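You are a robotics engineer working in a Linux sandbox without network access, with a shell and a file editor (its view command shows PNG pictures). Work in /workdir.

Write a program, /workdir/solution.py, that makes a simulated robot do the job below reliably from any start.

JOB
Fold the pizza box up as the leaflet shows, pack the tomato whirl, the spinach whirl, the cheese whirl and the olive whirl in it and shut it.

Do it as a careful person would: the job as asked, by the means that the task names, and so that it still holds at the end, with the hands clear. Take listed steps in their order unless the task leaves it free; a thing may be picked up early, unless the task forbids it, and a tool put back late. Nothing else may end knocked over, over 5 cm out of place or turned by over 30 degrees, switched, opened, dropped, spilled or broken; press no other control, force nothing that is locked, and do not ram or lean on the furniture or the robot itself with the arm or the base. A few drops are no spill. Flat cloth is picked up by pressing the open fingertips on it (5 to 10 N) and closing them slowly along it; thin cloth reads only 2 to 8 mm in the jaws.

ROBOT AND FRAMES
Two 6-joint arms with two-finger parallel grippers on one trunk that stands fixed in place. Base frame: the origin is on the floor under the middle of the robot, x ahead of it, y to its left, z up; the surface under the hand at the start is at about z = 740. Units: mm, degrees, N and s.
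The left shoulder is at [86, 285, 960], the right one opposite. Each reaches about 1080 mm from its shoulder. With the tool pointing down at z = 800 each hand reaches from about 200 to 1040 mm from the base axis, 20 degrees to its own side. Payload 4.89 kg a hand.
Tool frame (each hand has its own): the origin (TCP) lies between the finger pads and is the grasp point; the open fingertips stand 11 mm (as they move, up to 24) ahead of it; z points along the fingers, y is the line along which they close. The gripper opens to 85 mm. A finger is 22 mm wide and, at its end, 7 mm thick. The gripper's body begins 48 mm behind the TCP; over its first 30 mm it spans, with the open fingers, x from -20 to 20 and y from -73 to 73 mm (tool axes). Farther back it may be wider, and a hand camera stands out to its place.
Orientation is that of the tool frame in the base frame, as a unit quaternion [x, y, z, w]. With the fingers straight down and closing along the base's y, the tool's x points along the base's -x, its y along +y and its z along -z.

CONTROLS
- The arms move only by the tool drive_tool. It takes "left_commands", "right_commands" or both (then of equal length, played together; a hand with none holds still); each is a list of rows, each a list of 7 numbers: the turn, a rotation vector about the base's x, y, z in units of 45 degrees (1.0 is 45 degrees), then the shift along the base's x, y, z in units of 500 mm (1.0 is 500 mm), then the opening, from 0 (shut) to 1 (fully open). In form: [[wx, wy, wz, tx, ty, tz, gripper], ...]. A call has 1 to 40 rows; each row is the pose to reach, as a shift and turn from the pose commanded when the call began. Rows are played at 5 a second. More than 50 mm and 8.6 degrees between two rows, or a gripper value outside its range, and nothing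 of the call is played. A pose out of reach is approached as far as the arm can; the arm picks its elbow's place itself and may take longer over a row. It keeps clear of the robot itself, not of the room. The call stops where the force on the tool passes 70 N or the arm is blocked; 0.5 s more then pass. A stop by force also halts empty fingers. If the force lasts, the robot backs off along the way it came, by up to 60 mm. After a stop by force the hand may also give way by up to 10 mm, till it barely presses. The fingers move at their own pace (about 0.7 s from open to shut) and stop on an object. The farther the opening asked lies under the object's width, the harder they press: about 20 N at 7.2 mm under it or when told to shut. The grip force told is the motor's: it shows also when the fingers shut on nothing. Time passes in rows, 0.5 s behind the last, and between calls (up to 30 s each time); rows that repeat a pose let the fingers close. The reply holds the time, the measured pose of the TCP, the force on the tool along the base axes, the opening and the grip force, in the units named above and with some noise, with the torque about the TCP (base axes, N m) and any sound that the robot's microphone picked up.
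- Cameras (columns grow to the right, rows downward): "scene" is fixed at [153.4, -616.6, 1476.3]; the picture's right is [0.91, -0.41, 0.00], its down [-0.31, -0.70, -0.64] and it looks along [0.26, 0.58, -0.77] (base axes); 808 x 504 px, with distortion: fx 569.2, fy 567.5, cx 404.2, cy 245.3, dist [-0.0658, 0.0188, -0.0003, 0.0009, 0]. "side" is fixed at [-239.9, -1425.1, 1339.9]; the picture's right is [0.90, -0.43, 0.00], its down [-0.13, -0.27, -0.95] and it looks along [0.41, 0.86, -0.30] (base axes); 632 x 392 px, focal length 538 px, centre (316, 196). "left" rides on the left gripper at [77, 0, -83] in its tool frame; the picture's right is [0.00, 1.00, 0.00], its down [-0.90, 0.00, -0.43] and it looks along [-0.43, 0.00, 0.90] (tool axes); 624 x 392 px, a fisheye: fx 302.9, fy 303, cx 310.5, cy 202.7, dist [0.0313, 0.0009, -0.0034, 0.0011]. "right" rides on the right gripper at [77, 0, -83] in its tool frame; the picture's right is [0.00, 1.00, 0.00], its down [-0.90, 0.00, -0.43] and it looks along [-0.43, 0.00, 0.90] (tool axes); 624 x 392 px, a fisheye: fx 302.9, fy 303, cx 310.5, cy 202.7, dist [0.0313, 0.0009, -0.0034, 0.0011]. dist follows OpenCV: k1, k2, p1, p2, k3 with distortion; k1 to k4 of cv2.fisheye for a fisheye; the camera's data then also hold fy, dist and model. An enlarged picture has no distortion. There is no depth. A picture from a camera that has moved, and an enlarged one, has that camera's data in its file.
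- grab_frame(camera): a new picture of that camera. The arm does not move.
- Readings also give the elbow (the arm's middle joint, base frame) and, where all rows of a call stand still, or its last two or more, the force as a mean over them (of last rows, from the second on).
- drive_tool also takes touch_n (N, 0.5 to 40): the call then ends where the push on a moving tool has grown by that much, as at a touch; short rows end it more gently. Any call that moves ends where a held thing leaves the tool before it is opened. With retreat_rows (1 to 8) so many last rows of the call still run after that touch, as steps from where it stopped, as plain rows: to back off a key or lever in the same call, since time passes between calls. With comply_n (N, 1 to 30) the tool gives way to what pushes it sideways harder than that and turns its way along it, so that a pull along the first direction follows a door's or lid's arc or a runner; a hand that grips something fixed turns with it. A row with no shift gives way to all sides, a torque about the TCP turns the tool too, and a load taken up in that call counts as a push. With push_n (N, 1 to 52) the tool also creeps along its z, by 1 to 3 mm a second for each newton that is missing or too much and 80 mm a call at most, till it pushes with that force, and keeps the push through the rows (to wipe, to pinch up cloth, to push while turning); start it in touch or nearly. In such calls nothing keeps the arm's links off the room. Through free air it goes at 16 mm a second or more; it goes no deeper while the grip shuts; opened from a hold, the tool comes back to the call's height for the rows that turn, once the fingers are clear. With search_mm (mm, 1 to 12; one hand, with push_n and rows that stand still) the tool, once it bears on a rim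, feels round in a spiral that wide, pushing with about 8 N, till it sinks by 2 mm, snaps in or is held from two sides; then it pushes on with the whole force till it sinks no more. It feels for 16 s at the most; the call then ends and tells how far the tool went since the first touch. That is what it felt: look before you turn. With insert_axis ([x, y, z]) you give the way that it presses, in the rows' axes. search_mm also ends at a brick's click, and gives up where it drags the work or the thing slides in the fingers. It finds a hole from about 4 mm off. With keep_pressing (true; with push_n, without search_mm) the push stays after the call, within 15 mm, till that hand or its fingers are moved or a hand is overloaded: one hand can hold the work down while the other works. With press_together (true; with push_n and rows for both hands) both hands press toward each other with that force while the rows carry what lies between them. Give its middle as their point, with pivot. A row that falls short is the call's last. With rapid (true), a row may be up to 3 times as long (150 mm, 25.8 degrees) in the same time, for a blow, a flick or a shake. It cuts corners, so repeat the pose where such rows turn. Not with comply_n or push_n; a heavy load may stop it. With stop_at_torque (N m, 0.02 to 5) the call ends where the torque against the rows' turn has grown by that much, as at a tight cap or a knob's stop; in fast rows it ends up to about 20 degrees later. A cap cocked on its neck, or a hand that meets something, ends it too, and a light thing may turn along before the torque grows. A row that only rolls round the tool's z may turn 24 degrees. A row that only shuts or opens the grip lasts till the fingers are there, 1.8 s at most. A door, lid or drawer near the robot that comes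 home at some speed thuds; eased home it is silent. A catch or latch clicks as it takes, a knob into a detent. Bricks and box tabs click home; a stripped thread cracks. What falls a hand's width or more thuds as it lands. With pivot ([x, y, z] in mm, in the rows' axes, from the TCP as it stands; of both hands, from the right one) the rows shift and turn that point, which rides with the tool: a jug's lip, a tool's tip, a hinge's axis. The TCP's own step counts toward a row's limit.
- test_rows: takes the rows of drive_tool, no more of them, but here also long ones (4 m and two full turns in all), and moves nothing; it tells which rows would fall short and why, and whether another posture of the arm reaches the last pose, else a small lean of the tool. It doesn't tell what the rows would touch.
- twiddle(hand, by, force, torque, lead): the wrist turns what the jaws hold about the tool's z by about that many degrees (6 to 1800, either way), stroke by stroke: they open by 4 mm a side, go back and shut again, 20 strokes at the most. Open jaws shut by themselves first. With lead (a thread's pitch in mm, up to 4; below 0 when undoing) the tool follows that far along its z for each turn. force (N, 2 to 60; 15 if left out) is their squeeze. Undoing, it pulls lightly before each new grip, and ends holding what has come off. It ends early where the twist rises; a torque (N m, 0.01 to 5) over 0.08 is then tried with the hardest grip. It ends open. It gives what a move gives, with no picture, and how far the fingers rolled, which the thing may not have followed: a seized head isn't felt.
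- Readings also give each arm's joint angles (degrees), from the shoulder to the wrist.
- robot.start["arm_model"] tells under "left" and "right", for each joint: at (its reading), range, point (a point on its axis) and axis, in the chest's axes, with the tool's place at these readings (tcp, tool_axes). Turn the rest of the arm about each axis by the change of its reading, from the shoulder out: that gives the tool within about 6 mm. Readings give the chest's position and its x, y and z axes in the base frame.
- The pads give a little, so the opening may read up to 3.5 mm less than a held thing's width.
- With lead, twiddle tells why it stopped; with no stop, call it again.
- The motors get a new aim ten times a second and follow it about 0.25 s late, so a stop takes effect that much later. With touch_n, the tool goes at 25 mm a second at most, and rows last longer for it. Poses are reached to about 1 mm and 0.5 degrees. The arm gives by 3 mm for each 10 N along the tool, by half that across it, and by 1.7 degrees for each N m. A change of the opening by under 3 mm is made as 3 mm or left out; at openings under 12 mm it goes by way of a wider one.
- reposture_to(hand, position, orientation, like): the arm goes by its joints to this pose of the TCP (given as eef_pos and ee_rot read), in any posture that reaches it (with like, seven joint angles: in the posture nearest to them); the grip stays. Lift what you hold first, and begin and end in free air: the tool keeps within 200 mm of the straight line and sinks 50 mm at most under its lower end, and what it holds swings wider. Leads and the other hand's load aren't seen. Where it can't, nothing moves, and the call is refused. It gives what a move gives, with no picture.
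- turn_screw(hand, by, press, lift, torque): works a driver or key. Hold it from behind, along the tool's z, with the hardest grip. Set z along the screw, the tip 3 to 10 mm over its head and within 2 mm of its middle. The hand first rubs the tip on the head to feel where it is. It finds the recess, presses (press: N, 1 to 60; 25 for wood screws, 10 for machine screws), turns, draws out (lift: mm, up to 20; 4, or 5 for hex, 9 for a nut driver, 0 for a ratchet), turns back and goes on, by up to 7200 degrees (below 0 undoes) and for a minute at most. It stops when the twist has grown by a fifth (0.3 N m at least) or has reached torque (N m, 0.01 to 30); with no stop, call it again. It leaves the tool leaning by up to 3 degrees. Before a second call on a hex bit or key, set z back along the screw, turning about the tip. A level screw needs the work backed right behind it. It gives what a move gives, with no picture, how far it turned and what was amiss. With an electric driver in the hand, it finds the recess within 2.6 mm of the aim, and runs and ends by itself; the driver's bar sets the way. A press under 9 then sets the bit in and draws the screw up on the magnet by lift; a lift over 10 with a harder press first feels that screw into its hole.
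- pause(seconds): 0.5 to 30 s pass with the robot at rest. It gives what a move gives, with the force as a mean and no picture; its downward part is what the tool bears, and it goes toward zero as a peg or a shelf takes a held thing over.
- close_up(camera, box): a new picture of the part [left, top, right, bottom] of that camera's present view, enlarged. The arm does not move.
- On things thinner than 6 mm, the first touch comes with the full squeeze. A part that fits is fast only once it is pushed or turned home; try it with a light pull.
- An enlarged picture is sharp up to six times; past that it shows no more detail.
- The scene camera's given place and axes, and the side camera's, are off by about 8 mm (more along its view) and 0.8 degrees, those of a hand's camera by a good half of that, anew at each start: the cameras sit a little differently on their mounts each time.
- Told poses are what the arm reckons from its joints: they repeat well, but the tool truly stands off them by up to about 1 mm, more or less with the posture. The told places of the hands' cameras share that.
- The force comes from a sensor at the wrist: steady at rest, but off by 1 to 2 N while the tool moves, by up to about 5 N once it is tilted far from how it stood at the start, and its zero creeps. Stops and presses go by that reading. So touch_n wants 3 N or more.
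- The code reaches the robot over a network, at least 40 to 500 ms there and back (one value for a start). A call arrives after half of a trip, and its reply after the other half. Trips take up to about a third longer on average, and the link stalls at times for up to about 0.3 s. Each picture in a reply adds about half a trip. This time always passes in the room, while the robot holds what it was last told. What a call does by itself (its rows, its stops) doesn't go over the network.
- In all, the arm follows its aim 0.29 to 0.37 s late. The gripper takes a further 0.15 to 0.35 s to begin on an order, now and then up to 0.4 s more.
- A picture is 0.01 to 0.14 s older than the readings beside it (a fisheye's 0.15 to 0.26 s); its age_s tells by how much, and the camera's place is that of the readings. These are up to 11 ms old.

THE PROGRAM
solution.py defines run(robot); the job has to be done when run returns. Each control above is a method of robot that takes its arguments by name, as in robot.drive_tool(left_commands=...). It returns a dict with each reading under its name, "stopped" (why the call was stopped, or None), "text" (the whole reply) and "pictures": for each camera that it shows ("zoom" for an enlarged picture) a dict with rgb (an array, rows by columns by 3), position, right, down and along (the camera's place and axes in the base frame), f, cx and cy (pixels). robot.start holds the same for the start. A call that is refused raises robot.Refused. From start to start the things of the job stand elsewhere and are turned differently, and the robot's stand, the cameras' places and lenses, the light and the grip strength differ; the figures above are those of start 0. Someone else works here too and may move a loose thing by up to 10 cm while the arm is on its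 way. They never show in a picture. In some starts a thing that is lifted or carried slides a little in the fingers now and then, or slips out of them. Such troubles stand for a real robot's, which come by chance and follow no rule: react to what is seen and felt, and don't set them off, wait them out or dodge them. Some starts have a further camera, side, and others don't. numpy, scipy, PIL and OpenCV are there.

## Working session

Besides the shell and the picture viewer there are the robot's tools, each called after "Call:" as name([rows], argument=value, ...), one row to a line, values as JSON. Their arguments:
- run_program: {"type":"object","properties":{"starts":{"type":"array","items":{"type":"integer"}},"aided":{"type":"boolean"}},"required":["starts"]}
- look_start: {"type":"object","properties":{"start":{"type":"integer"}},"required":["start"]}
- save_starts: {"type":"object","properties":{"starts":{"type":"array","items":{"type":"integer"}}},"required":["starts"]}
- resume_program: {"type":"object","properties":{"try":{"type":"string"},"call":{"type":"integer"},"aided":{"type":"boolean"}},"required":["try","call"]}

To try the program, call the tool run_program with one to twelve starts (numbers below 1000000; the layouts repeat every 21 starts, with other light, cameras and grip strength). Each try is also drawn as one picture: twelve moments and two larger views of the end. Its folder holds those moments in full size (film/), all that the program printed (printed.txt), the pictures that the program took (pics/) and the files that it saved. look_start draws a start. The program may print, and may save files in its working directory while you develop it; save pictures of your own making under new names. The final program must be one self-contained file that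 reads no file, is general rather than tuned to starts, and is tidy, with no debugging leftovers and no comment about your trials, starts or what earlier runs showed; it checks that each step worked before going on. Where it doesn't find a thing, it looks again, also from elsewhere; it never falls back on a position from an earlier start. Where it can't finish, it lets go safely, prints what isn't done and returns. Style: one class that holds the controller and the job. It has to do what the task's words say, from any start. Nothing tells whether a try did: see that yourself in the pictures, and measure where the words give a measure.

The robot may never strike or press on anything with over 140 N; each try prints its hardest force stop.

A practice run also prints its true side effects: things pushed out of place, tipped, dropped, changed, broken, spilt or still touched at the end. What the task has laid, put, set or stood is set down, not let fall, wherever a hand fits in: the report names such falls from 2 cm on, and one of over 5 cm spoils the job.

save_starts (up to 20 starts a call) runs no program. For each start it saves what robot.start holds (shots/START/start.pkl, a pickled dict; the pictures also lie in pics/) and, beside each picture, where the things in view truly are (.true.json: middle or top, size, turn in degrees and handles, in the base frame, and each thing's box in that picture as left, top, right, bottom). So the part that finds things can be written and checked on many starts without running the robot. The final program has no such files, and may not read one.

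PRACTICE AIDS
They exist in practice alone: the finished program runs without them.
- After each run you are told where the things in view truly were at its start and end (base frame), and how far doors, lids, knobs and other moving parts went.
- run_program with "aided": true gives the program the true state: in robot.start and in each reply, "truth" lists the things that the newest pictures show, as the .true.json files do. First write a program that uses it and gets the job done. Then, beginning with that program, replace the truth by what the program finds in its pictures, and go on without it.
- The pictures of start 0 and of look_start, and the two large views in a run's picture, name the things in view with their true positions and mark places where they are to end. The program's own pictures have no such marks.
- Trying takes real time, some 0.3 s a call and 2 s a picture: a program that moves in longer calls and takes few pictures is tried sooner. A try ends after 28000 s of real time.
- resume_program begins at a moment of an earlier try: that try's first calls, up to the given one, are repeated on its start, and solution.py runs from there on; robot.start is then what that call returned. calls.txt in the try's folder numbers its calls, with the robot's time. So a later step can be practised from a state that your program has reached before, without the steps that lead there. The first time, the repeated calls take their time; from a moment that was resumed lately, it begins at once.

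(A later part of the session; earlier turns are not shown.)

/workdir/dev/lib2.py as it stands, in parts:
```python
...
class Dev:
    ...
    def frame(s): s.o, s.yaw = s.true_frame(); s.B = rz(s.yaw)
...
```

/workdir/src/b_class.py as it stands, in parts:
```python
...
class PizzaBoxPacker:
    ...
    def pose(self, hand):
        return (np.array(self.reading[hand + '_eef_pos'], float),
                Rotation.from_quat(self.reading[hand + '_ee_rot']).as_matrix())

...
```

```bash
cd /workdir; for r in 037 038 040; do echo "## $r"; cut -c1-210 runs/${r}_start5/printed.txt | head -45; done
```

```text
## 037
pinch 2.9 25.2 r [ -83.2 -204.8   22.9] [-0.5 -1.4 -1.6] Rlidwing=74 lidflap=88 box [0.2 0.3] -0.1 t269
up r [-82.6 -51.4 116.1] [-0.6 -2.5 11.1] Rlidwing=74 lid=11 lidflap=88 box [0.1 0.5] -0.2 t274
  >> right hand out of reach, approached as far as the arm can: row 1 (row 1: the arm would meet the other arm; short by 3.0 mm and 1.0 degrees)
bend r [-82.4 -51.9 115.7] [ 0.7  0.5 12.2] Rlidwing=75 lid=13 lidflap=88 box [0.1 0.5] -0.2 t280
back r [ -82.7 -123.1  111.6] [ 4.3  3.9 -2.7] Rlidwing=74 backwall=48 lid=22 lidflap=88 box [0.4 0.3] -0.3 t285
free r [-171.8 -123.4  112.5] [ 1.3 -0.7 -1.3] Rlidwing=52 backwall=41 lid=7 box [0.6 0.4] -0.3 t290
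rest r [-149.9 -320.8  265.8] [ 0.2 -0.9 -0.5] backwall=40 lid=6 lidflap=88 box [-2.7  1.5] 0.1 t293
{'tomato whirl': [577.0, 349.0, 761.0], 'spinach whirl': [626.0, 279.0, 761.0], 'cheese whirl': [651.0, 401.0, 761.0], 'olive whirl': [700.0, 330.0, 761.0], 'cooling board': [638.0, 340.0, 745.0]}
at l [-69.5 393.3  32.7] [-0.5 -0.   0.3] Llidwing=52 Rlidwing=52 backwall=40 lid=6 lidflap=88 box [-0.2 -0.1] -0.0 t298
tomato 47.5 3.5 [-1.  -0.6  4. ]
held 47.5 2.8 [ 31.7 -35.   98. ]
down l [ 33.1 -35.1  26.8] [-0.5 -0.4  0.9] Llidwing=52 backwall=40 lid=6 box [0. 0.] 0.0 t307
[ 31.7 -35.   14. ]
{'tomato whirl': [644.0, -86.0, 754.0], 'spinach whirl': [626.0, 279.0, 761.0], 'cheese whirl': [651.0, 401.0, 761.0], 'olive whirl': [700.0, 330.0, 761.0], 'cooling board': [638.0, 340.0, 745.0]}
at l [-15.3 327.4  32.4] [-0.3 -0.4  0.1] Llidwing=52 Rlidwing=52 lid=6 lidflap=88 box [0.1 0. ] 0.1 t315
spinach 48.4 2.4 [-0.3 -0.8  1.8]
held 48.0 2.5 [-33.5 -35.2  98. ]
down l [-32.9 -35.2  26.3] [-0.3 -0.4  0.7] backwall=40 lid=6 box [0. 0.] 0.0 t323
[-33.5 -35.2  14. ]
{'tomato whirl': [644.0, -86.0, 754.0], 'spinach whirl': [579.0, -81.0, 754.0], 'cheese whirl': [651.0, 401.0, 761.0], 'olive whirl': [700.0, 330.0, 761.0], 'cooling board': [638.0, 340.0, 745.0]}
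at l [ -0.2 450.8  32.4] [ 0.3 -0.7  0.4] Llidwing=52 Rlidwing=52 backwall=40 lid=6 lidflap=88 box [-0.2 -0.1] -0.0 t332
STOPPED stopped in row 5 (left hand): the held thing left the tool; the commanded pose is now the measured one
cheese 48.4 1.0 [-0.6 -0.9 -0.1]
held 48.4 1.3 [32.4 31.3 99. ]
down l [33.3 31.3 26.6] [-0.1 -0.4  0.5] backwall=40 lid=6 lidflap=88 box [0. 0.] 0.0 t341
[32.4 31.3 14. ]
{'tomato whirl': [644.0, -86.0, 754.0], 'spinach whirl': [579.0, -81.0, 754.0], 'cheese whirl': [650.0, -20.0, 754.0], 'olive whirl': [700.0, 330.0, 761.0], 'cooling board': [638.0, 340.0, 745.0]}
at l [ 53.7 384.5  31.6] [ 0.1 -0.8  0.2] Llidwing=52 Rlidwing=52 lid=6 lidflap=88 box [-0.5 -0. ] -0.4 t348
olive 48.4 2.8 [-0.2 -1.2  0.9]
held 48.4 2.3 [-33.8  31.   98. ]
down l [-32.8  31.3  25.6] [-0.1 -0.7  0.1] backwall=40 lidflap=88 box [0. 0.] 0.0 t357
[-33.9  32.   14. ]
packed l [-32.9  31.5 110.3] [ 0.2 -0.8 -0.8] r [-147.5 -321.9  266.5] [-0.8 -1.1 -0.3] Rlidwing=52 backwall=40 box [0. 0.] 0.0 t360
  >> left hand out of reach, approached as far as the arm can: row 9 (row 9: joint 3 at its end (1 is at the shoulder); short by 10.0 mm and 1.0 degrees)
beside l [  71.7 -126.6   98.9] [ 0.6 -1.5  0.7] r [-123.8 -212.4  154.9] [ 0.5 -1.3 -1. ] Llidwing=52 Rlidwing=52 backwall=40 lid=6 lidflap=88 box [ 0.1 -0.1] -0.1 t365
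squeezed l [  26.2 -127.3   98.7] [ 0.7 -1.1  0.1] r [ -78.5 -213.4  154.6] [-0.  -1.1 -1.4] Llidwing=52 Rlidwing=52 backwall=40 lid=6 lidflap=88 box [ 0.1 -0.1] -0.1 t368
carry 0.25 l [ 26.1 -77.4 123.1] [ 0.3 -1.8  0.5] r [ -78.5 -163.4  179.2] [ 0.2 -1.  -1.4] Llidwing=52 Rlidwing=52 backwall=40 lid=6 lidflap=88 box [ 0.1 -0.1] -0.1 t370
carry 0.5 l [ 26.1 -22.7 128.9] [ 0.3 -2.1  0.5] r [ -78.7 -109.   185.6] [ 0.3 -1.1 -1.1] Llidwing=52 Rlidwing=52 backwall=40 lid=6 lidflap=88 box [ 0.  -0.1] 0.0 t372
carry 0.75 l [ 26.2  30.6 117.3] [-0.  -1.   0.3] r [-78.2 -55.8 173.4] [ 0.3 -1.2 -1.2] Rlidwing=52 lid=6 box [0.1 0. ] 0.1 t375
carry 1 l [26.4 75.8 88.7] [ 0.4 -0.9  0.2] r [-78.1 -10.9 145.3] [ 0.6 -1.  -1. ] Rlidwing=52 backwall=40 box [0. 0.] 0.0 t377
tuck 50 l [26.2 85.8 73.9] [ 0.1 -0.4  0.9] r [-78.2  -0.9 130.9] [ 0.7 -0.7 -1.1] Rlidwing=52 backwall=40 box [0. 0.] 0.0 t378
tuck 57 l [26.6 93.3 60.5] [ 0.3 -1.4  0.5] r [-78.4   6.6 117.6] [ 0.7 -0.6 -1. ] Rlidwing=52 backwall=40 box [0. 0.] 0.0 t380
tuck 64 l [26.2 98.6 46.3] [-1.1 -0.4  4.3] r [-78.2  12.5 103.1] [ 0.7 -0.7 -0.8] Rlidwing=52 backwall=40 box [-0.1 -1. ] -0.0 t382
tuck 70 l [26.5 99.4 45.8] [-6.7 -2.7 29.4] r [-78.4  14.8  90.4] [ 0.2 -1.1 -0.6] Rlidwing=52 backwall=40 box [-0.1 -1. ] -0.0 t383
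## 038
beside l [-117.9 -193.3  139.3] [ 0.5 -1.8 -0.6] r [ 118.8 -192.7  139.2] [-1.3 -0.4  0.6] Llidwing=52 Rlidwing=52 backwall=40 lid=6 lidflap=88 box [ 0.1 -0.1] -0.1 t368
squeezed l [ -74.2 -192.8  138.9] [-4.3 -1.  -0.4] r [  73.7 -193.1  139. ] [ 3.6 -0.7 -0.3] Llidwing=98 Rlidwing=99 backwall=37 lid=7 lidflap=88 box [-0.2  0.6] -0.3 t371
carry 0.25 l [ -73.8 -142.9  163.5] [-4.4 -1.7 -0.4] r [  73.2 -142.6  163.9] [ 2.4 -0.4 -0.2] Llidwing=97 Rlidwing=100 backwall=52 lid=8 lidflap=88 box [-1.2  8.1] 0.1 t374
carry 0.5 l [-73.6 -88.6 170.8] [-2.8 -1.5  0.7] r [ 73.5 -88.2 170.5] [ 2.2 -1.6  1.4] Llidwing=97 Rlidwing=100 backwall=64 lid=16 lidflap=88 box [-0.8  8.6] -0.3 t376
carry 0.75 l [-73.7 -35.1 158.8] [-3.2 -1.6  0.1] r [ 73.1 -34.9 159.1] [ 1.5 -1.5  1.4] Llidwing=97 Rlidwing=99 backwall=78 lid=21 lidflap=88 box [-0.8  8.6] -0.3 t379
carry 1 l [-73.7  10.6 130. ] [-2.7 -1.3  0.4] r [ 73.1   9.9 130.3] [ 1.6 -1.4  1.4] Llidwing=97 Rlidwing=99 lid=28 lidflap=88 box [-1.  10.5] -0.3 t382
tuck 50 l [-73.5  20.9 115.8] [-2.5 -1.1  0. ] r [ 72.7  21.  115.6] [ 1.3 -0.9  1.3] Llidwing=97 Rlidwing=98 lid=36 lidflap=88 box [-1.  10.5] -0.3 t383
tuck 57 l [-73.5  28.2 102.5] [-2.5 -0.9  0.7] r [ 73.   28.  102.1] [ 1.1 -0.3  1.3] Llidwing=97 Rlidwing=98 lid=43 lidflap=88 box [-1.  10.5] -0.3 t385
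tuck 64 l [-73.4  33.4  88. ] [-1.4 -0.5  0.4] r [72.9 33.4 87.5] [ 1.4 -0.5  1.2] Llidwing=97 Rlidwing=98 lid=51 lidflap=88 box [-1.   9.9] 0.0 t387
tuck 70 l [-73.3  36.7  74.2] [-2.6 -2.  -0.2] r [73.3 36.9 74. ] [ 1.7 -0.5  1.6] Llidwing=97 Rlidwing=98 lid=57 lidflap=88 box [-1.   9.6] -0.3 t389
let go l [-94.9  36.2  73.9] [ 0.9 -1.6  0. ] r [94.8 36.9 74.2] [-2.  -0.6  0.4] Llidwing=87 Rlidwing=87 lid=57 lidflap=88 box [-0.3  9.9] 0.0 t391
free l [-110.4   36.7  133.5] [-0.1 -0.9 -0.5] r [109.8  36.8 134.2] [-1.6 -0.4 -0.1] Llidwing=87 Rlidwing=87 lid=57 lidflap=88 box [-0.3  9.9] 0.0 t396
## 040
horn l [-0.9 74.9 54.9] [-1.4 -1.9  9.1] r [ -0.5 -17.  141.4] [-0.4 -0.3  0.2] Llidwing=87 Rlidwing=87 backwall=90 lid=57 lidflap=88 box [ 0.  -0.2] -0.2 t406
down 57 l [-0.8 74.9 54.9] [-1.4 -1.7  9.5] r [ -0.4  -4.1 107.2] [-0.6 -2.3  1.5] Llidwing=87 Rlidwing=87 backwall=90 lid=57 lidflap=88 box [ 0.  -0.2] -0.2 t408
down 64 l [-0.8 74.9 54.9] [-1.  -2.3  9.4] r [-0.6  2.7 95.3] [ 0.1 -0.4  2.7] Llidwing=87 Rlidwing=87 backwall=90 lid=64 lidflap=88 box [ 0.2 -0.2] -0.2 t409
down 70 l [-0.8 75.1 54.8] [-0.7 -2.2  9. ] r [-0.8  6.3 84.8] [-1.9 -1.8  3.6] Llidwing=87 Rlidwing=87 backwall=90 lid=70 lidflap=94 box [ 0.2 -0.2] -0.2 t411
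down 75 l [-0.7 75.1 54.8] [-1.3 -1.4  9. ] r [-0.6  8.8 76. ] [ 0.2 -1.   2.8] Llidwing=87 Rlidwing=87 backwall=90 lid=75 lidflap=101 box [ 0.2 -0.2] -0.2 t412
down 79 l [-0.7 75.1 54.8] [-1.  -1.6  9.3] r [-0.3 10.5 70.9] [-1.3 -2.7  3.1] Llidwing=87 Rlidwing=87 backwall=90 lid=79 lidflap=102 box [ 0.2 -0.2] -0.2 t414
down 82 l [-0.7 75.1 54.8] [-0.9 -1.2  8.9] r [-0.4 11.3 66.9] [-1.6 -2.3  4.3] Llidwing=87 Rlidwing=87 backwall=90 lid=81 lidflap=103 box [ 0.2 -0.2] -0.2 t415
out l [ -0.2 119.9 120.3] [ 0.7 -2.1  0.1] r [-0.3 11.6 65.5] [-1.1 -1.9  1.2] Llidwing=88 Rlidwing=88 backwall=90 lid=82 lidflap=95 box [0.2 0.2] 0.0 t418
down 86 l [ -0.  120.1 120.6] [ 1.2 -1.6 -0.4] r [-0.7 12.7 59. ] [-0.3 -0.4  2.7] Llidwing=88 Rlidwing=88 backwall=90 lid=87 lidflap=93 box [0.2 0.2] 0.0 t419
down 90 l [ -0.  120.1 120.7] [ 0.7 -2.1 -0.3] r [-0.6 12.8 53.3] [-1.1 -0.5  4.1] Llidwing=88 Rlidwing=88 backwall=90 lid=90 lidflap=90 box [0.2 0.2] 0.0 t421
home l [ -0.1 120.1 120.7] [ 0.6 -1.5 -0.2] r [-0.5 12.9 50.5] [ 0.  -1.8  9.2] Llidwing=88 Rlidwing=88 backwall=90 lid=92 lidflap=90 box [0.2 0.2] 0.0 t429
free l [ -0.1 120.  120.6] [ 0.9 -1.7 -0.3] r [ -0.8  13.7 174.6] [-0.1 -0.9 -0.5] Llidwing=88 Rlidwing=88 backwall=90 lid=92 lidflap=90 box [0.2 0.2] 0.0 t431
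later l [ -0.  120.  120.6] [ 0.9 -1.5 -0.1] r [ -0.7  13.9 174.7] [-0.5 -0.6 -0.5] Llidwing=88 Rlidwing=88 backwall=90 lid=92 lidflap=90 box [0.2 0.2] 0.0 t448
later l [ -0.  120.  120.6] [ 1.2 -1.9 -0.3] r [ -0.7  13.9 174.7] [-0.4 -0.6 -0.6] Llidwing=88 Rlidwing=88 backwall=90 lid=92 lidflap=90 box [0.2 0.2] 0.0 t464
later l [ -0.  120.  120.6] [ 1.1 -1.6  0. ] r [ -0.7  13.9 174.7] [-0.2 -0.8 -0.6] Llidwing=88 Rlidwing=88 backwall=90 lid=92 lidflap=90 box [0.2 0.2] 0.0 t480
```

```bash
cd /workdir; for r in 021 022; do echo "## $r"; sed -n '/^class Job(Job)/,$p' runs/${r}_start5/solution.py | cut -c1-230; cut -c1-200 runs/${r}_start5/printed.txt; done; tail -3 runs/022_start5/calls.txt
```

```text
## 021
class Job(Job):
    def roll(s, W=84):
        RL, RR = s.tool(90, 10, 0), s.tool(-90, -12, -25); xl, xr = 42, -40
        def Lp(y, z, f=None, step=40, at=-11): return s.P((xl, y, z), RL, (at, 5.5 * np.sign(RL[0, 1]), TIP), 0, f, step)
        def Rp(y, z, f=None, step=40): return s.P((xr, y, z), RR, (-11, 0, TIP), 0, f, step)
        s.go(left=[Lp(175, 120), Lp(175, 55)] + [Lp(88 + 103 * cd(a), 103 * sd(a) - 10) for a in range(45, 91, 9)]); s.log('up', h='left')
        s.go(left=[Lp(76, 95, (0, 3, 0), 8), Lp(58, 95, (0, 3, 3), 8)]); s.log('lean', h='left')
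        s.go(left=[Lp(46, 95, (0, 3, 5), 6)]); s.log('over', h='left')
        c = V(86.5 + 48 * cd(W), 1.5 + 48 * sd(W))
        def E(a): return Lp(c[0] - 54.5 * sd(a), c[1] + 54.5 * cd(a) + 1.5 * sd(a), (0, 0, 4 / sd(a)), 6, -2)
        for a in (35, 45, 55, 65, 75, 85):
            s.go(left=[E(a)]); s.log('bend', a, h='left')
        s.pic('right')
def run(robot):
    d = Job(robot); d.pic('scene'); d.frame(); d.show = ['side', 'front', 'wall']
    d.cmd['right'] = d.aim('right', d.holder('right', push=(0, 0, 42)))
    d.roll()
up l [41.9 88.6 93.2] [-0.2  1.  -0.4] Lfrontear=89 Lside=77 Rfrontear=89 Rside=77 frontwall=87 innerwall=3 walltop=4 box [-0.1  0.1] 0.1 t126
lean l [41.6 58.  93.3] [-1.   3.2  0.4] Lfrontear=113 Lside=77 Rfrontear=112 Rside=76 frontwall=95 innerwall=13 walltop=15 box [-0.1  0.1] 0.1 t128
over l [41.9 44.8 93.5] [0.4 0.8 2.7] Lfrontear=114 Lside=76 Rfrontear=113 Rside=76 frontwall=95 innerwall=12 walltop=22 box [-0.1  0.1] 0.1 t129
bend 35 l [42.  58.9 94.8] [-1.6 -2.1  7.1] Lfrontear=94 Lside=76 Rfrontear=94 Rside=76 frontwall=91 innerwall=13 walltop=24 box [-0.1  0.1] 0.1 t131
bend 45 l [41.8 52.2 89.2] [-1.2 -1.8  6.9] Lfrontear=96 Lside=77 Rfrontear=96 Rside=77 frontwall=91 innerwall=20 walltop=26 box [-0.1  0.1] 0.1 t132
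bend 55 l [42.  46.4 81.8] [-1.5 -1.4  5.8] Lfrontear=96 Lside=77 Rfrontear=96 Rside=77 frontwall=91 innerwall=33 walltop=25 box [-0.1  0.1] 0.1 t133
bend 65 l [41.7 42.1 74. ] [-2.3 -0.5  4.6] Lfrontear=96 Lside=78 Rfrontear=96 Rside=78 frontwall=92 innerwall=45 walltop=23 box [-0.1  0.1] 0.1 t134
bend 75 l [41.9 39.3 64.9] [-0.9 -0.6  4.3] Lfrontear=96 Lside=78 Rfrontear=96 Rside=78 frontwall=92 innerwall=56 walltop=23 box [-0.1  0.1] 0.1 t136
bend 85 l [42.  38.3 56.5] [-0.7  2.6  5.5] Lfrontear=95 Lside=79 Rfrontear=96 Rside=79 frontwall=91 innerwall=70 walltop=20 box [-0.1  0.1] 0.1 t137
## 022
class Job(Job):
    def roll2(s):
        RL, RR, RB = s.tool(90, 10, 0), s.tool(-90, -18, -18), s.tool(90, 10, 20); xl, xr = 42, -46
        def Lp(y, z, f=None, step=40, R=RB): return s.P((xl, y, z), R, (-11, 0, TIP), 0, f, step)
        def Rp(y, z, f=None, step=40): return s.P((xr, y, z), RR, (-11, 0, TIP), 0, f, step)
        s.go(right=[s.holder('right', 70), Rp(0, 90), Rp(52, 80), Rp(52, 61, (0, 0, 4), 6)]); s.log('take')
        s.go(left=[Lp(32, 72, R=RL), Lp(100, 72), Lp(100, 40), Lp(88, 40, (0, 2, 0), 6)]); s.log('back')
        def B(a, f=6): return Rp(79.6 - 31 * cd(a) - 1.5 * sd(a), 49.5 - 31 * sd(a) + 1.5 * cd(a), (0, -f * sd(a), f * cd(a)), 6)
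        for a in range(0, 91, 10):
            s.go(right=[B(a)], left=[Lp(88, 40, (0, 6 * sd(a), 0))]); s.log('down', a)
            if np.abs(s.force('right')).max() > 25: return
        s.go(right=[B(90, 16)._replace(step=2)], left=[Lp(88, 40, (0, 16, 0))]); s.log('home')
        s.wait(2)
        s.go(right=[Rp(50, 20, step=10)], left=[Lp(88, 40)]); s.log('off')
        s.go(right=[Rp(30, 60), s.holder('right', 150)], left=[Lp(100, 45), Lp(120, 150)]); s.log('free'); s.pic('left'); s.pic('right')
def run(robot):
    d = Job(robot); d.pic('scene'); d.frame(); d.show = ['side', 'front', 'wall']
    d.cmd['right'] = d.aim('right', d.holder('right', push=(0, 0, 42)))
    d.roll2()
take l [37.2 39.1 55.1] [-0.4  0.1  2.5] r [-46.   52.2  59.6] [ 0.6 -0.9  2.8] Lfrontear=95 Lside=80 Rfrontear=96 Rside=80 frontwall=91 innerwall=72 walltop=22 box [ 0.4 -0.4] -0.2 t141
back l [41.8 86.5 37.9] [ 1.4 -1.  -0.4] r [-46.2  51.6  58.1] [ 0.8 -1.7  2.1] Lfrontear=95 Lside=80 Rfrontear=95 Rside=80 frontwall=91 innerwall=74 walltop=22 box [ 0.1 -0.8] -0.5 t144
down 0 l [42.1 87.5 38.1] [ 1.  -1.8  0.4] r [-45.8  49.6  51.1] [1.3 1.6 8.7] Lfrontear=93 Lside=80 Rfrontear=94 Rside=80 frontwall=91 innerwall=87 walltop=16 box [ 0.1 -0.8] -0.5 t145
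down 10 l [41.1 87.6 38.2] [ 0.4 -2.4 -0.4] r [-46.   49.7  43.9] [ 1.2 -0.1  5.5] Lfrontear=92 Lside=82 Rfrontear=92 Rside=82 frontwall=91 innerwall=92 walltop=20 box [ 0.1 -0.8] -0.5 t146
down 20 l [41.5 86.7 38.5] [ 0.7 -0.9 -0.1] r [-46.   51.2  40.5] [ 1.3 -2.   8.9] Lfrontear=92 Lside=82 Rfrontear=92 Rside=82 frontwall=91 innerwall=97 walltop=20 box [ 0.1 -0.8] -0.5 t148
down 30 l [41.5 86.7 38.5] [ 1.  -0.  -0.2] r [-45.7  52.7  37.2] [ 0.9 -2.4 12.1] Lfrontear=92 Lside=83 Rfrontear=92 Rside=83 frontwall=91 innerwall=101 walltop=22 box [ 0.1 -0.8] -0.5 t149
down 40 l [41.5 86.7 38.4] [ 2.4  1.7 -0.1] r [-45.7  55.1  33.3] [ 1.  -6.2 12.3] Lfrontear=91 Lside=84 Rfrontear=91 Rside=84 frontwall=90 innerwall=106 walltop=25 box [-0.1 -0.8] -0.5 t150
down 50 l [41.3 86.1 38.8] [ 2.2  0.3 -0.1] r [-46.3  59.1  29.5] [ 0.3 -5.5 12.6] Lfrontear=90 Lside=84 Rfrontear=90 Rside=84 frontwall=90 innerwall=109 walltop=29 box [-2.2 -0.6] -2.1 t151
down 60 l [40.9 85.6 38.5] [ 0.8 -1.3 -0.5] r [-46.4  64.7  22.2] [ 0.4 -3.1  3.9] Lfrontear=90 Lside=85 Rfrontear=90 Rside=85 frontwall=89 innerwall=112 walltop=29 box [-11.1   3.6] -9.1 t152
down 70 l [41.  85.9 38.5] [ 0.9 -0.5 -0.4] r [-46.1  69.1  21.1] [ 1.1 -3.8  4.1] Lfrontear=90 Lside=85 Rfrontear=90 Rside=85 frontwall=89 innerwall=114 walltop=29 box [-12.8   5.1] -10.9 t153
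down 80 l [41.  85.8 38.6] [ 0.5 -0.2 -0.2] r [-46.4  74.2  19. ] [ 0.9 -3.2  3.1] Lfrontear=90 Lside=86 Rfrontear=90 Rside=86 frontwall=89 innerwall=116 walltop=29 box [-16.8   8.4] -14.8 t154
down 90 l [41.  85.7 38.5] [ 0.6 -0.6 -0.5] r [-46.5  80.2  18.5] [ 1.  -2.5  1.7] Lfrontear=90 Lside=86 Rfrontear=90 Rside=86 frontwall=89 innerwall=116 walltop=28 box [-23.2  13.2] -20.0 t155
home l [41.1 81.1 38.8] [ 1.6 -0.9  0.3] r [-46.2  83.8  19.3] [ 0.5 -2.9  0.7] Lfrontear=90 Lside=86 Rfrontear=90 Rside=86 frontwall=89 innerwall=117 walltop=26 box [-30.6  15.7] -27.0 t156
off l [41.5 87.4 37.7] [ 0.9 -2.5  0. ] r [-46.3  50.2  20.1] [ 1.2 -0.8 -0.7] Lfrontear=82 Lside=80 Rfrontear=82 Rside=80 frontwall=55 innerwall=69 walltop=13 box [-42.   -1.8] -28.0 t162
free l [ 42.  119.5 148. ] [ 0.6 -1.4 -0.9] r [ -0.  -61.8 150.1] [-0.1 -1.1  0.3] Lfrontear=82 Lside=80 Rfrontear=82 Rside=80 frontwall=52 innerwall=69 walltop=13 box [-42.   -1.8] -28.0 t164
61 163.7 s drive_tool
62 163.9 s grab_frame
63 164.3 s grab_frame
```

View /workdir/start0/pics/000_side.png

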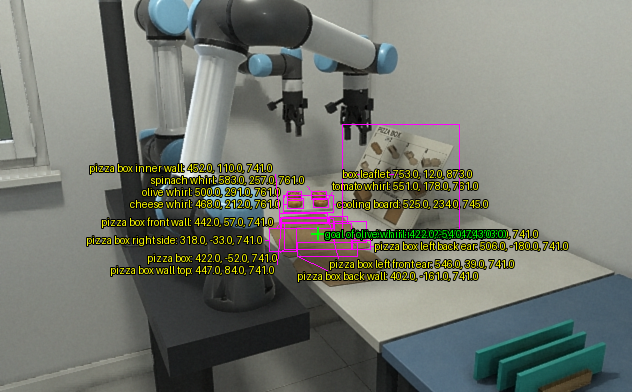

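```bash
cd /workdir; cat > src/a_head.py <<'EOF'
"""Folds the pizza box as its leaflet shows, packs the four whirls and shuts the lid.

Lengths are in mm, angles in degrees, forces in N. The box frame has its origin on the table under the
middle of the box's floor: Y runs to the front wall, X to the side far from the robot, Z up.
"""
from collections import namedtuple
from functools import partial
from itertools import product

import cv2
import numpy as np
from scipy.ndimage import map_coordinates
from scipy.spatial.transform import Rotation


def vec(*values):
    return np.array(values, float)


def sin(angle):
    return np.sin(np.radians(angle))


def cos(angle):
    return np.cos(np.radians(angle))


def length(v):
    return np.linalg.norm(v, axis=-1)


def unit(v):
    return v / (length(v)[..., None] + 1e-9)


def dot(a, b):
    return np.sum(a * b, axis=-1)


def turn(axis, angle=1):
    return cv2.Rodrigues(np.radians(angle) * axis)[0]


def turn_between(start, end):
    return np.degrees(Rotation.from_matrix(end @ start.T).as_rotvec())


def mirrored(half):
    return half + [(-x, y) for x, y in reversed(half)]


X, Y, Z = np.eye(3)
TABLE = 740.0

# The blank, lying flat: each panel's parent, its direction from the crease, the crease's distance and its outline.
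CARD = 3.0
SIDE, FRONT, BACK, EAR, WING, LID, FLAP = 81.5, 86.5, 86.5, 83.2, 77.2, 134.4, 297.7
Panel = namedtuple('Panel', 'parent outward crease outline')
PANELS = {
    'floor': Panel(None, Y, -BACK, mirrored([(SIDE, FRONT), (SIDE, -BACK)])),
    'front wall': Panel('floor', Y, FRONT, mirrored([(81, FRONT), (81, 134.5)])),
    'wall top': Panel('front wall', Y, 134.5, mirrored([(79, 134.5), (79, 141.4)])),
    'inner wall': Panel('wall top', Y, 141.4, mirrored([(78.5, 141.4), (76, 186), (60, 186), (58, 189), (30, 189),
                                                        (28, 186)])),
    'back wall': Panel('floor', -Y, BACK, mirrored([(81, -BACK), (81, -LID)])),
    'lid': Panel('back wall', -Y, LID, mirrored([(WING, -LID), (WING, -FLAP)])),
    'flap': Panel('lid', -Y, FLAP, mirrored([(71.5, -FLAP), (60, -337)])),
}
FLANKS = {'far': 1, 'near': -1}
PANELS.update({
    f'{flank} {name}': Panel(parent, outward, crease, [(sign * x, y) for x, y in outline])
    for flank, sign in FLANKS.items() for name, parent, outward, crease, outline in (
        ('side', 'floor', sign * X, SIDE, [(SIDE, EAR), (129.7, EAR), (129.7, -EAR), (SIDE, -EAR)]),
        ('front ear', f'{flank} side', Y, EAR, [(85, EAR), (85, 141.6), (118, 141.6), (127.6, 121), (127.6, EAR)]),
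        ('back ear', f'{flank} side', -Y, EAR, [(85, -EAR), (85, -138.3), (118, -138.3), (127.6, -118), (127.6, -EAR)]),
        ('wing', 'lid', sign * X, WING, [(WING, -141), (92.5, -148), (109.5, -170), (116.7, -185), (116.7, -275),
                                         (WING, -290.5)]))})
FLAT = dict.fromkeys(PANELS, 0.)
WHIRLS = ('tomato', 'spinach', 'cheese', 'olive')
WHIRL_RADIUS, WHIRL_TOP = 27., 33.

# The arms and their grippers; gripper points are in tool axes, from the TCP, and balls are (x, y, z, radius).
HANDS = ('left', 'right')
OTHER = {'left': 'right', 'right': 'left'}
END = {'left': 1, 'right': -1}
ARM_BASE = {hand: vec(60, 420 * END[hand], 960) for hand in HANDS}
UPPER_ARM, FOREARM, WRIST_OFFSET, WRIST_LINK, TOOL_LENGTH = 425, 392, 134, 100, 242
JOINT_GIVE = vec(.22, .41, .1, 2.2, 2., 8.) * 1e-6
TIP = 23.9 * Z
HEEL, TOE = TIP + 11 * X, TIP - 11 * X
FINGER_CORNERS = np.array([TIP + (a * x, b * y, -back) for x, y, back in ((11, 5.5, 0), (11, 5.5, 24), (7, 12, 7), (7, 12, 24))
                           for a in (1, -1) for b in (1, -1)])
FINGER_BALLS = np.array([(0, 3, 12, 12), (0, 4, -4, 13), (0, 9, -20, 15), (0, 18, -36, 16)], float)
HAND_BALLS = np.array([(0, 42, -62, 21), (0, -42, -62, 21), (0, 0, -62, 28), (80, 0, -95, 28), (45, 0, -112, 20)]
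                      + [(0, 0, z, 42) for z in (-105, -145, -185, -225, -262)], float)
HOLDING_FORCE = 44 * Z
CARD_TINT = 0.42

Posture = namedtuple('Posture', 'slack balls pivots hinges')
View = namedtuple('View', 'camera data rgb tint card seen')

# A way point: the tool's point `at` goes to `point`, where the tool is to feel `force`, by `step` mm a row.
Way = namedtuple('Way', 'point axes at grip force step', defaults=(TIP, 0., 0 * Z, 40.))
# A move: way points for each hand that moves, and a pause after them.
Move = namedtuple('Move', 'left right pause', defaults=((), (), 0))
# A plan: the hand that holds the blank down and where, and the moves.
Plan = namedtuple('Plan', 'holder hold moves')
# A step: what makes a plan, the choices for it (the better first), and the angles that it leaves.
Step = namedtuple('Step', 'name planner choices leaves')


class Trouble(Exception):
    """A step did not go as planned."""


def tool(azimuth, lean_x=0, lean_y=0):
    """Tool axes: pointing down, the camera toward the azimuth, the wrist leaning toward X and toward Y."""
    return turn(Y, lean_x) @ turn(X, -lean_y) @ turn(Z, azimuth - 180) @ np.diag([-1., 1, -1])


def leading(axes, direction):
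    """The corner or edge of the shut fingers' tip that lies farthest in a direction."""
    ahead = FINGER_CORNERS[:4] @ axes.T @ direction
    return FINGER_CORNERS[:4][ahead > ahead.max() - .3].mean(0)


def panel_frame(name, angles):
    """The turn and shift that take a panel from the flat blank to its place in the box frame."""
    if name is None:
        return np.eye(3), 0 * Z
    panel = PANELS[name]
    axes, shift = panel_frame(panel.parent, angles)
    crease = panel.outward * panel.crease + CARD / 2 * Z
    fold = turn(np.cross(panel.outward, Z), angles.get(name, 0))
    return axes @ fold, shift + axes @ (crease - fold @ crease)


def on_panel(name, point, angles):
    """Where a point of the flat blank goes with its panel, and how the panel is turned."""
    axes, shift = panel_frame(name, angles)
    return axes @ point + shift, axes


def raised(way, height, step=40.):
    return way._replace(point=way.point + height * Z, force=0 * Z, step=step)


EOF
cat > src/e_steps.py <<'EOF'

    # ---------------------------------------------------------------- the plans for the folds

    @staticmethod
    def hold_at(hand, x, y, swing):
        """The pose in which a hand holds the blank down, leaning to its own end and swung toward the robot."""
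        return Way(vec(x, y, 2.2), turn(Z, END[hand] * swing) @ tool(90 * END[hand], 0, 20 * END[hand]), HEEL,
                   force=HOLDING_FORCE, step=8)

    def plan_fold(self, name, edge, top, pause, angles, hand, lean, swing):
        """Lifts a panel by friction on its edge, then bends it over far enough to stay up once it has sprung back."""
        panel, holder = PANELS[name], OTHER[hand]
        axes = tool(180, -lean) if name == 'flap' else tool(90 * END[hand], 0, lean * END[hand])
        at = leading(axes, -panel.outward - Z)

        def push(angle, out=0, squeeze=0, bend=0, step=40):
            point, turned = on_panel(name, edge + out * panel.outward, {name: angle})
            return Way(point, axes, at, force=turned @ (squeeze * panel.outward - bend * Z), step=step)

        start = angles[name] if angles[name] > 5 else 0
        press = 0 if start else -3
        beside = push(start, 8, bend=press, step=5)
        lift = [push(angle, 0, 20 - angle / 16, 5.3 * min(1, (angle - start) / 22)) for angle in np.arange(start + 5, 81, 5)]
        over = [push(angle, -6.5, bend=4) for angle in np.linspace(88, top, 8)]
        back = [push(angle, -6.5) for angle in np.linspace(top, min(75, top / 2), 6)]
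        hold = self.hold_at(holder, 0, 62 * END[holder] if panel.parent == 'floor' else -170, swing)
        return Plan(holder, hold, [
            Move(**{hand: [raised(beside, 100), raised(beside, 8), beside]}),
            Move(**{hand: [push(start, bend=press, step=5), push(start, 0, 20, press, 4), *lift]}),
            Move(**{hand: over}, pause=pause),
            Move(**{hand: [*back, raised(push(min(75, top / 2) - 15), 80)]})])

    def plan_ear(self, flank, hand, top, angles, lean, swing):
        """Sweeps an ear round its upright crease into the box."""
        name, holder = f"{flank} {'front' if hand == 'left' else 'back'} ear", OTHER[hand]
        axes = tool(90 * END[hand], -lean)

        def push(angle):
            height = np.interp(angle, (60, 100), (18, 2))
            point, turned = on_panel(name, vec(FLANKS[flank] * (SIDE + height), END[hand] * (EAR + 38), 0),
                                     {**angles, name: angle})
            inward = turned @ Z
            return Way(point - inward * ((FINGER_CORNERS - TIP) @ axes.T @ inward).max(), axes)

        return Plan(holder, self.hold_at(holder, 0, 62 * END[holder], swing), [
            Move(**{hand: [raised(push(-15), 80), *map(push, [-15, *np.linspace(0, top, 11)])]}, pause=5),
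            Move(**{hand: [*map(push, np.linspace(top, 62, 6)), raised(push(62), 90)]})])

    def plan_wall(self, name, hand, edge, squeeze, down_to, angles, lean, swing):
        """Raises the front or the back wall by friction on the near edge of what hangs on it."""
        holder, sign = OTHER[hand], END[hand]
        axes = tool(180, 0, sign * lean)
        at = leading(axes, X - Z)
        radius = abs(edge[1]) - FRONT

        def push(angle, out=0, squeeze=0, bend=0, step=40):
            point, turned = on_panel(name, edge - out * X - sign * min(1.5, angle / 20) * Y, {name: angle})
            return Way(point, axes, at, force=turned @ (-squeeze * X - bend / radius * Z), step=step)

        beside = push(0, 8, bend=-3 * radius, step=5)
        lift = [push(angle, 0, squeeze, 240 * min(1, angle / 25)) for angle in range(5, 91, 5)]
        back = [push(angle, 0, squeeze, 6 * max(angle - 55, -35)) for angle in range(85, down_to - 1, -10)]
        return Plan(holder, self.hold_at(holder, 0, (62 if hand == 'left' else 30) * END[holder], swing), [
            Move(**{hand: [raised(beside, 100), raised(beside, 8), beside]}),
            Move(**{hand: [push(0, bend=-3 * radius, step=4), push(0, 0, squeeze, -3 * radius, 3), *lift]}, pause=2),
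            Move(**{hand: [*back, push(down_to, 10), raised(push(down_to, 10), 80)]})])

    def plan_roll(self, angles, lean, swing):
        """Bends the inner wall over the ears, then pinches it against the front wall till its tabs are in the slots."""
        over, inside = tool(90, 10 - lean), tool(-90, -12, -22)

        def bend(y, z, force=0 * Z, step=40, at=leading(over, -Y + X)):
            return Way(vec(42, y, z), over, at, force=force, step=step)

        def tuck(angle, force):
            point, turned = on_panel('inner wall', vec(-42, 174.4, 0), {'front wall': 90, 'wall top': 90, 'inner wall': angle})
            return Way(point, inside, TOE, force=-force * turned @ Z, step=6)

        def back_up(y, z, force=0 * Z, tilt=35, step=40):
            return Way(vec(-42, y, z), tool(90, -lean, tilt), force=force, step=step)

        def inner(y, z, force=0 * Z, step=40):
            return Way(vec(-42, y, z), inside, TOE, force=force, step=step)

        hold = self.hold_at('right', 0, -62, swing)
        on_end = leading(over, -Y + X) + 9 * X
        pinch = [(angle, np.interp(angle, (0, 40), (6, 12))) for angle in range(0, 91, 10)]
        return Plan('right', hold, [
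            Move(left=[bend(175, 120), bend(175, 55), *(bend(88 + 103 * cos(a), 103 * sin(a) - 10) for a in range(45, 91, 9))]),
            Move(left=[bend(76, 95, 3 * Y, 8), bend(58, 95, 3 * (Y + Z), 8), bend(46, 95, 3 * Y + 5 * Z, 6)]),
            Move(left=[bend(91.5 - 54.5 * sin(a), 49.2 + 54.5 * cos(a) + 1.5 * sin(a), 4 / sin(a) * Z, 6, on_end)
                       for a in range(35, 86, 10)]),
            Move(right=[raised(hold, 68), inner(0, 90), inner(54, 80), inner(54, 61, 4 * Z, 6)]),
            Move(left=[bend(40, 72, at=TIP), bend(100, 78, at=TIP), back_up(100, 72), back_up(92, 58),
                       back_up(88.5, 54, 2 * Y + 3 * Z, step=4)]),
            Move(left=[back_up(88, np.interp(a, (0, 40, 70), (54, 53, 50)), vec(0, f * sin(a), 4 + 8 * sin(a))) for a, f in pinch],
                 right=[tuck(a, f) for a, f in pinch]),
            Move(left=[back_up(88, 50.5, vec(0, 9, force), tilt) for tilt, force in ((22, 18), (10, 25))], right=[tuck(90, 10)]),
            Move(left=[back_up(88, 50.5, 25 * Z, 10), back_up(88, 51, 35 * Z, 0)], right=[inner(50, 20, step=10), inner(20, 40)]),
            Move(left=[back_up(88, 70, tilt=0), back_up(120, 150, tilt=0)], right=[inner(20, 60), inner(-60, 150)])])

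    def plan_lid_up(self, angles, swing):
        """Takes the lid by its near wing, stands the back wall up and sets the lid's crease a little."""
        def pinch(back, lid, wing=75, grip=0, out=0):
            point, _ = on_panel('near wing', vec(-WING - 22 - out, -LID - 70, CARD / 2),
                                {'back wall': back, 'lid': lid, 'near wing': wing})
            tilt = back + lid
            axes = turn(X, -tilt) @ turn(Y, wing - 90) @ turn(X, tilt) @ tool(-90, 0, np.interp(tilt, (0, 90), (-15, 35)))
            return Way(point, axes, 14 * Z, grip, step=40 if out else 15)

        start, rest = (angles['back wall'], angles['lid'], 60), (42, 12, 60)
        hold = Way(vec(25, 50, 2.2), turn(Z, swing) @ tool(90, 10, 25), HEEL, force=HOLDING_FORCE, step=8)
        return Plan('left', hold, [
            Move(right=[pinch(*start, 45, out) for out in (80, 25, 0)]),
            Move(right=[pinch(*start, grip) for grip in (20, 0, 0, 0, 0)]),
            Move(right=[pinch(back, 0) for back in np.linspace(start[0], 90, 9)], pause=5),
            Move(right=[pinch(88, 10), pinch(75, 22), pinch(60, 28), pinch(*rest[:2]), pinch(*rest)]),
            Move(right=[*(pinch(*rest, grip) for grip in (20, 45, 45, 45)), pinch(*rest, 45, 45), pinch(*rest, 45, 80)])])

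    def plan_tuck(self, angles, far, lean):
        """Both hands squeeze the wings in and carry the lid forward till the wings are between the sides."""
        def squeeze(back, lid, x, force=0, step=15):
            ways = {}
            for hand in HANDS:
                sign = 1 if hand == far else -1
                point, _ = on_panel('lid', vec(sign * x, -LID - 125, CARD / 2 + 17), {'back wall': back, 'lid': lid})
                ways[hand] = Way(point, tool(180, 15 * sign, lean * END[hand]), TIP + 11 * sign * X,
                                 force=sign * force * X, step=step)
            return ways

        def both(*poses):
            return Move(**{hand: [pose[hand] for pose in poses] for hand in HANDS})

        def above(pose):
            return {hand: raised(way, 70) for hand, way in pose.items()}

        start = vec(angles['back wall'], angles['lid'])
        return Plan(None, None, [
            both(above(squeeze(*start, 118)), squeeze(*start, 118, step=30)),
            both(squeeze(*start, 102, step=8), squeeze(*start, 75, 6, 4)),
            both(*(squeeze(*(start + (vec(88, 42) - start) * t), 75, 6, 8) for t in np.linspace(.125, 1, 8))),
            both(*(squeeze(88, lid, 75, 6, 6) for lid in (50, 57, 64))),
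            both(squeeze(88, 70, 75, 6, 6)),
            both(squeeze(88, 70, 95, step=5), above(squeeze(88, 70, 110)))])

    def plan_shut(self, angles, lean):
        """One hand is a shoehorn on the front wall while the other presses the lid down."""
        def horn(y, z, force=0, step=40):
            return Way(vec(0, y, z), tool(90, -lean, 20), TOE, force=force * Z, step=step)

        def press(lid, force=0):
            point, _ = on_panel('lid', vec(0, -LID - 100, 0), {'back wall': 90, 'lid': lid})
            return Way(point + 11 * abs(sin(72 - lid)) * Z, tool(-90, 0, -18), force=force * Z, step=8)

        start = min(angles['lid'], 70) - 10
        return Plan(None, None, [
            Move(left=[horn(130, 170), horn(110, 75), horn(75, 62), horn(75, 55.7, 10, 3)],
                 right=[raised(press(start), 60), raised(press(start), 60), raised(press(start), 10)]),
            Move(right=[press(lid, 3) for lid in np.linspace(start, 75, 5)]),
            Move(right=[press(79, 3), press(82, 3)]),
            Move(left=[horn(75, 57, step=3), horn(95, 60, step=8), horn(130, 130)]),
            Move(right=[press(86, 5), press(90, 5), press(91, 12)], pause=6),
            Move(right=[raised(press(90), 10, 8), raised(press(90), 100)])])

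    def folding_steps(self):
        """The leaflet's steps up to the open box."""
        leans, swings = (0, 15, 30), (0, 30, 60)
        steps = [Step(f'{flank} side', partial(self.plan_fold, f'{flank} side', sign * 129.8 * X, 136, 6),
                      dict(hand=HANDS[::sign], lean=leans, swing=swings), {f'{flank} side': 80})
                 for flank, sign in FLANKS.items()]
        steps += [Step(f'{flank} {end} ear', partial(self.plan_ear, flank, hand, top), dict(lean=(0, 10, 20), swing=swings),
                       {f'{flank} {end} ear': rest})
                  for end, hand, top, rest in (('back', 'right', 146, 90), ('front', 'left', 138, 82)) for flank in FLANKS]
        steps += [Step('front wall', partial(self.plan_wall, 'front wall', 'left', vec(-76, 171.5, 0), 10, 55),
                       dict(lean=leans, swing=swings), {'front wall': 50}),
                  Step('inner wall', self.plan_roll, dict(lean=(0, 10, 20), swing=swings),
                       {'front wall': 90, 'wall top': 90, 'inner wall': 90, 'far side': 89, 'near side': 89}),
                  Step('back wall', partial(self.plan_wall, 'back wall', 'right', vec(-116.7, -200, 0), 9, 5),
                       dict(lean=leans, swing=swings), {'back wall': 0})]
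        steps += [Step(f'{flank} wing', partial(self.plan_fold, f'{flank} wing', vec(sign * 116.7, -238, 0), 96, .5),
                       dict(hand=['right'], lean=leans, swing=swings), {f'{flank} wing': 52}) for flank, sign in FLANKS.items()]
        steps += [Step('flap', partial(self.plan_fold, 'flap', -337 * Y, 153, 6), dict(hand=['right'], lean=leans, swing=swings),
                       {'flap': 88}),
                  Step('lid', self.plan_lid_up, dict(swing=swings), {'back wall': 40, 'lid': 6})]
        return steps

    def closing_steps(self):
        return [Step('wings in', self.plan_tuck, dict(far=HANDS[::-1], lean=(12, 24, 36)),
                     {'back wall': 90, 'lid': 57, 'far wing': 87, 'near wing': 87}),
                Step('lid shut', self.plan_shut, dict(lean=(0, 10, 20)), {'lid': 91})]
EOF
```

```text
(no output)
```

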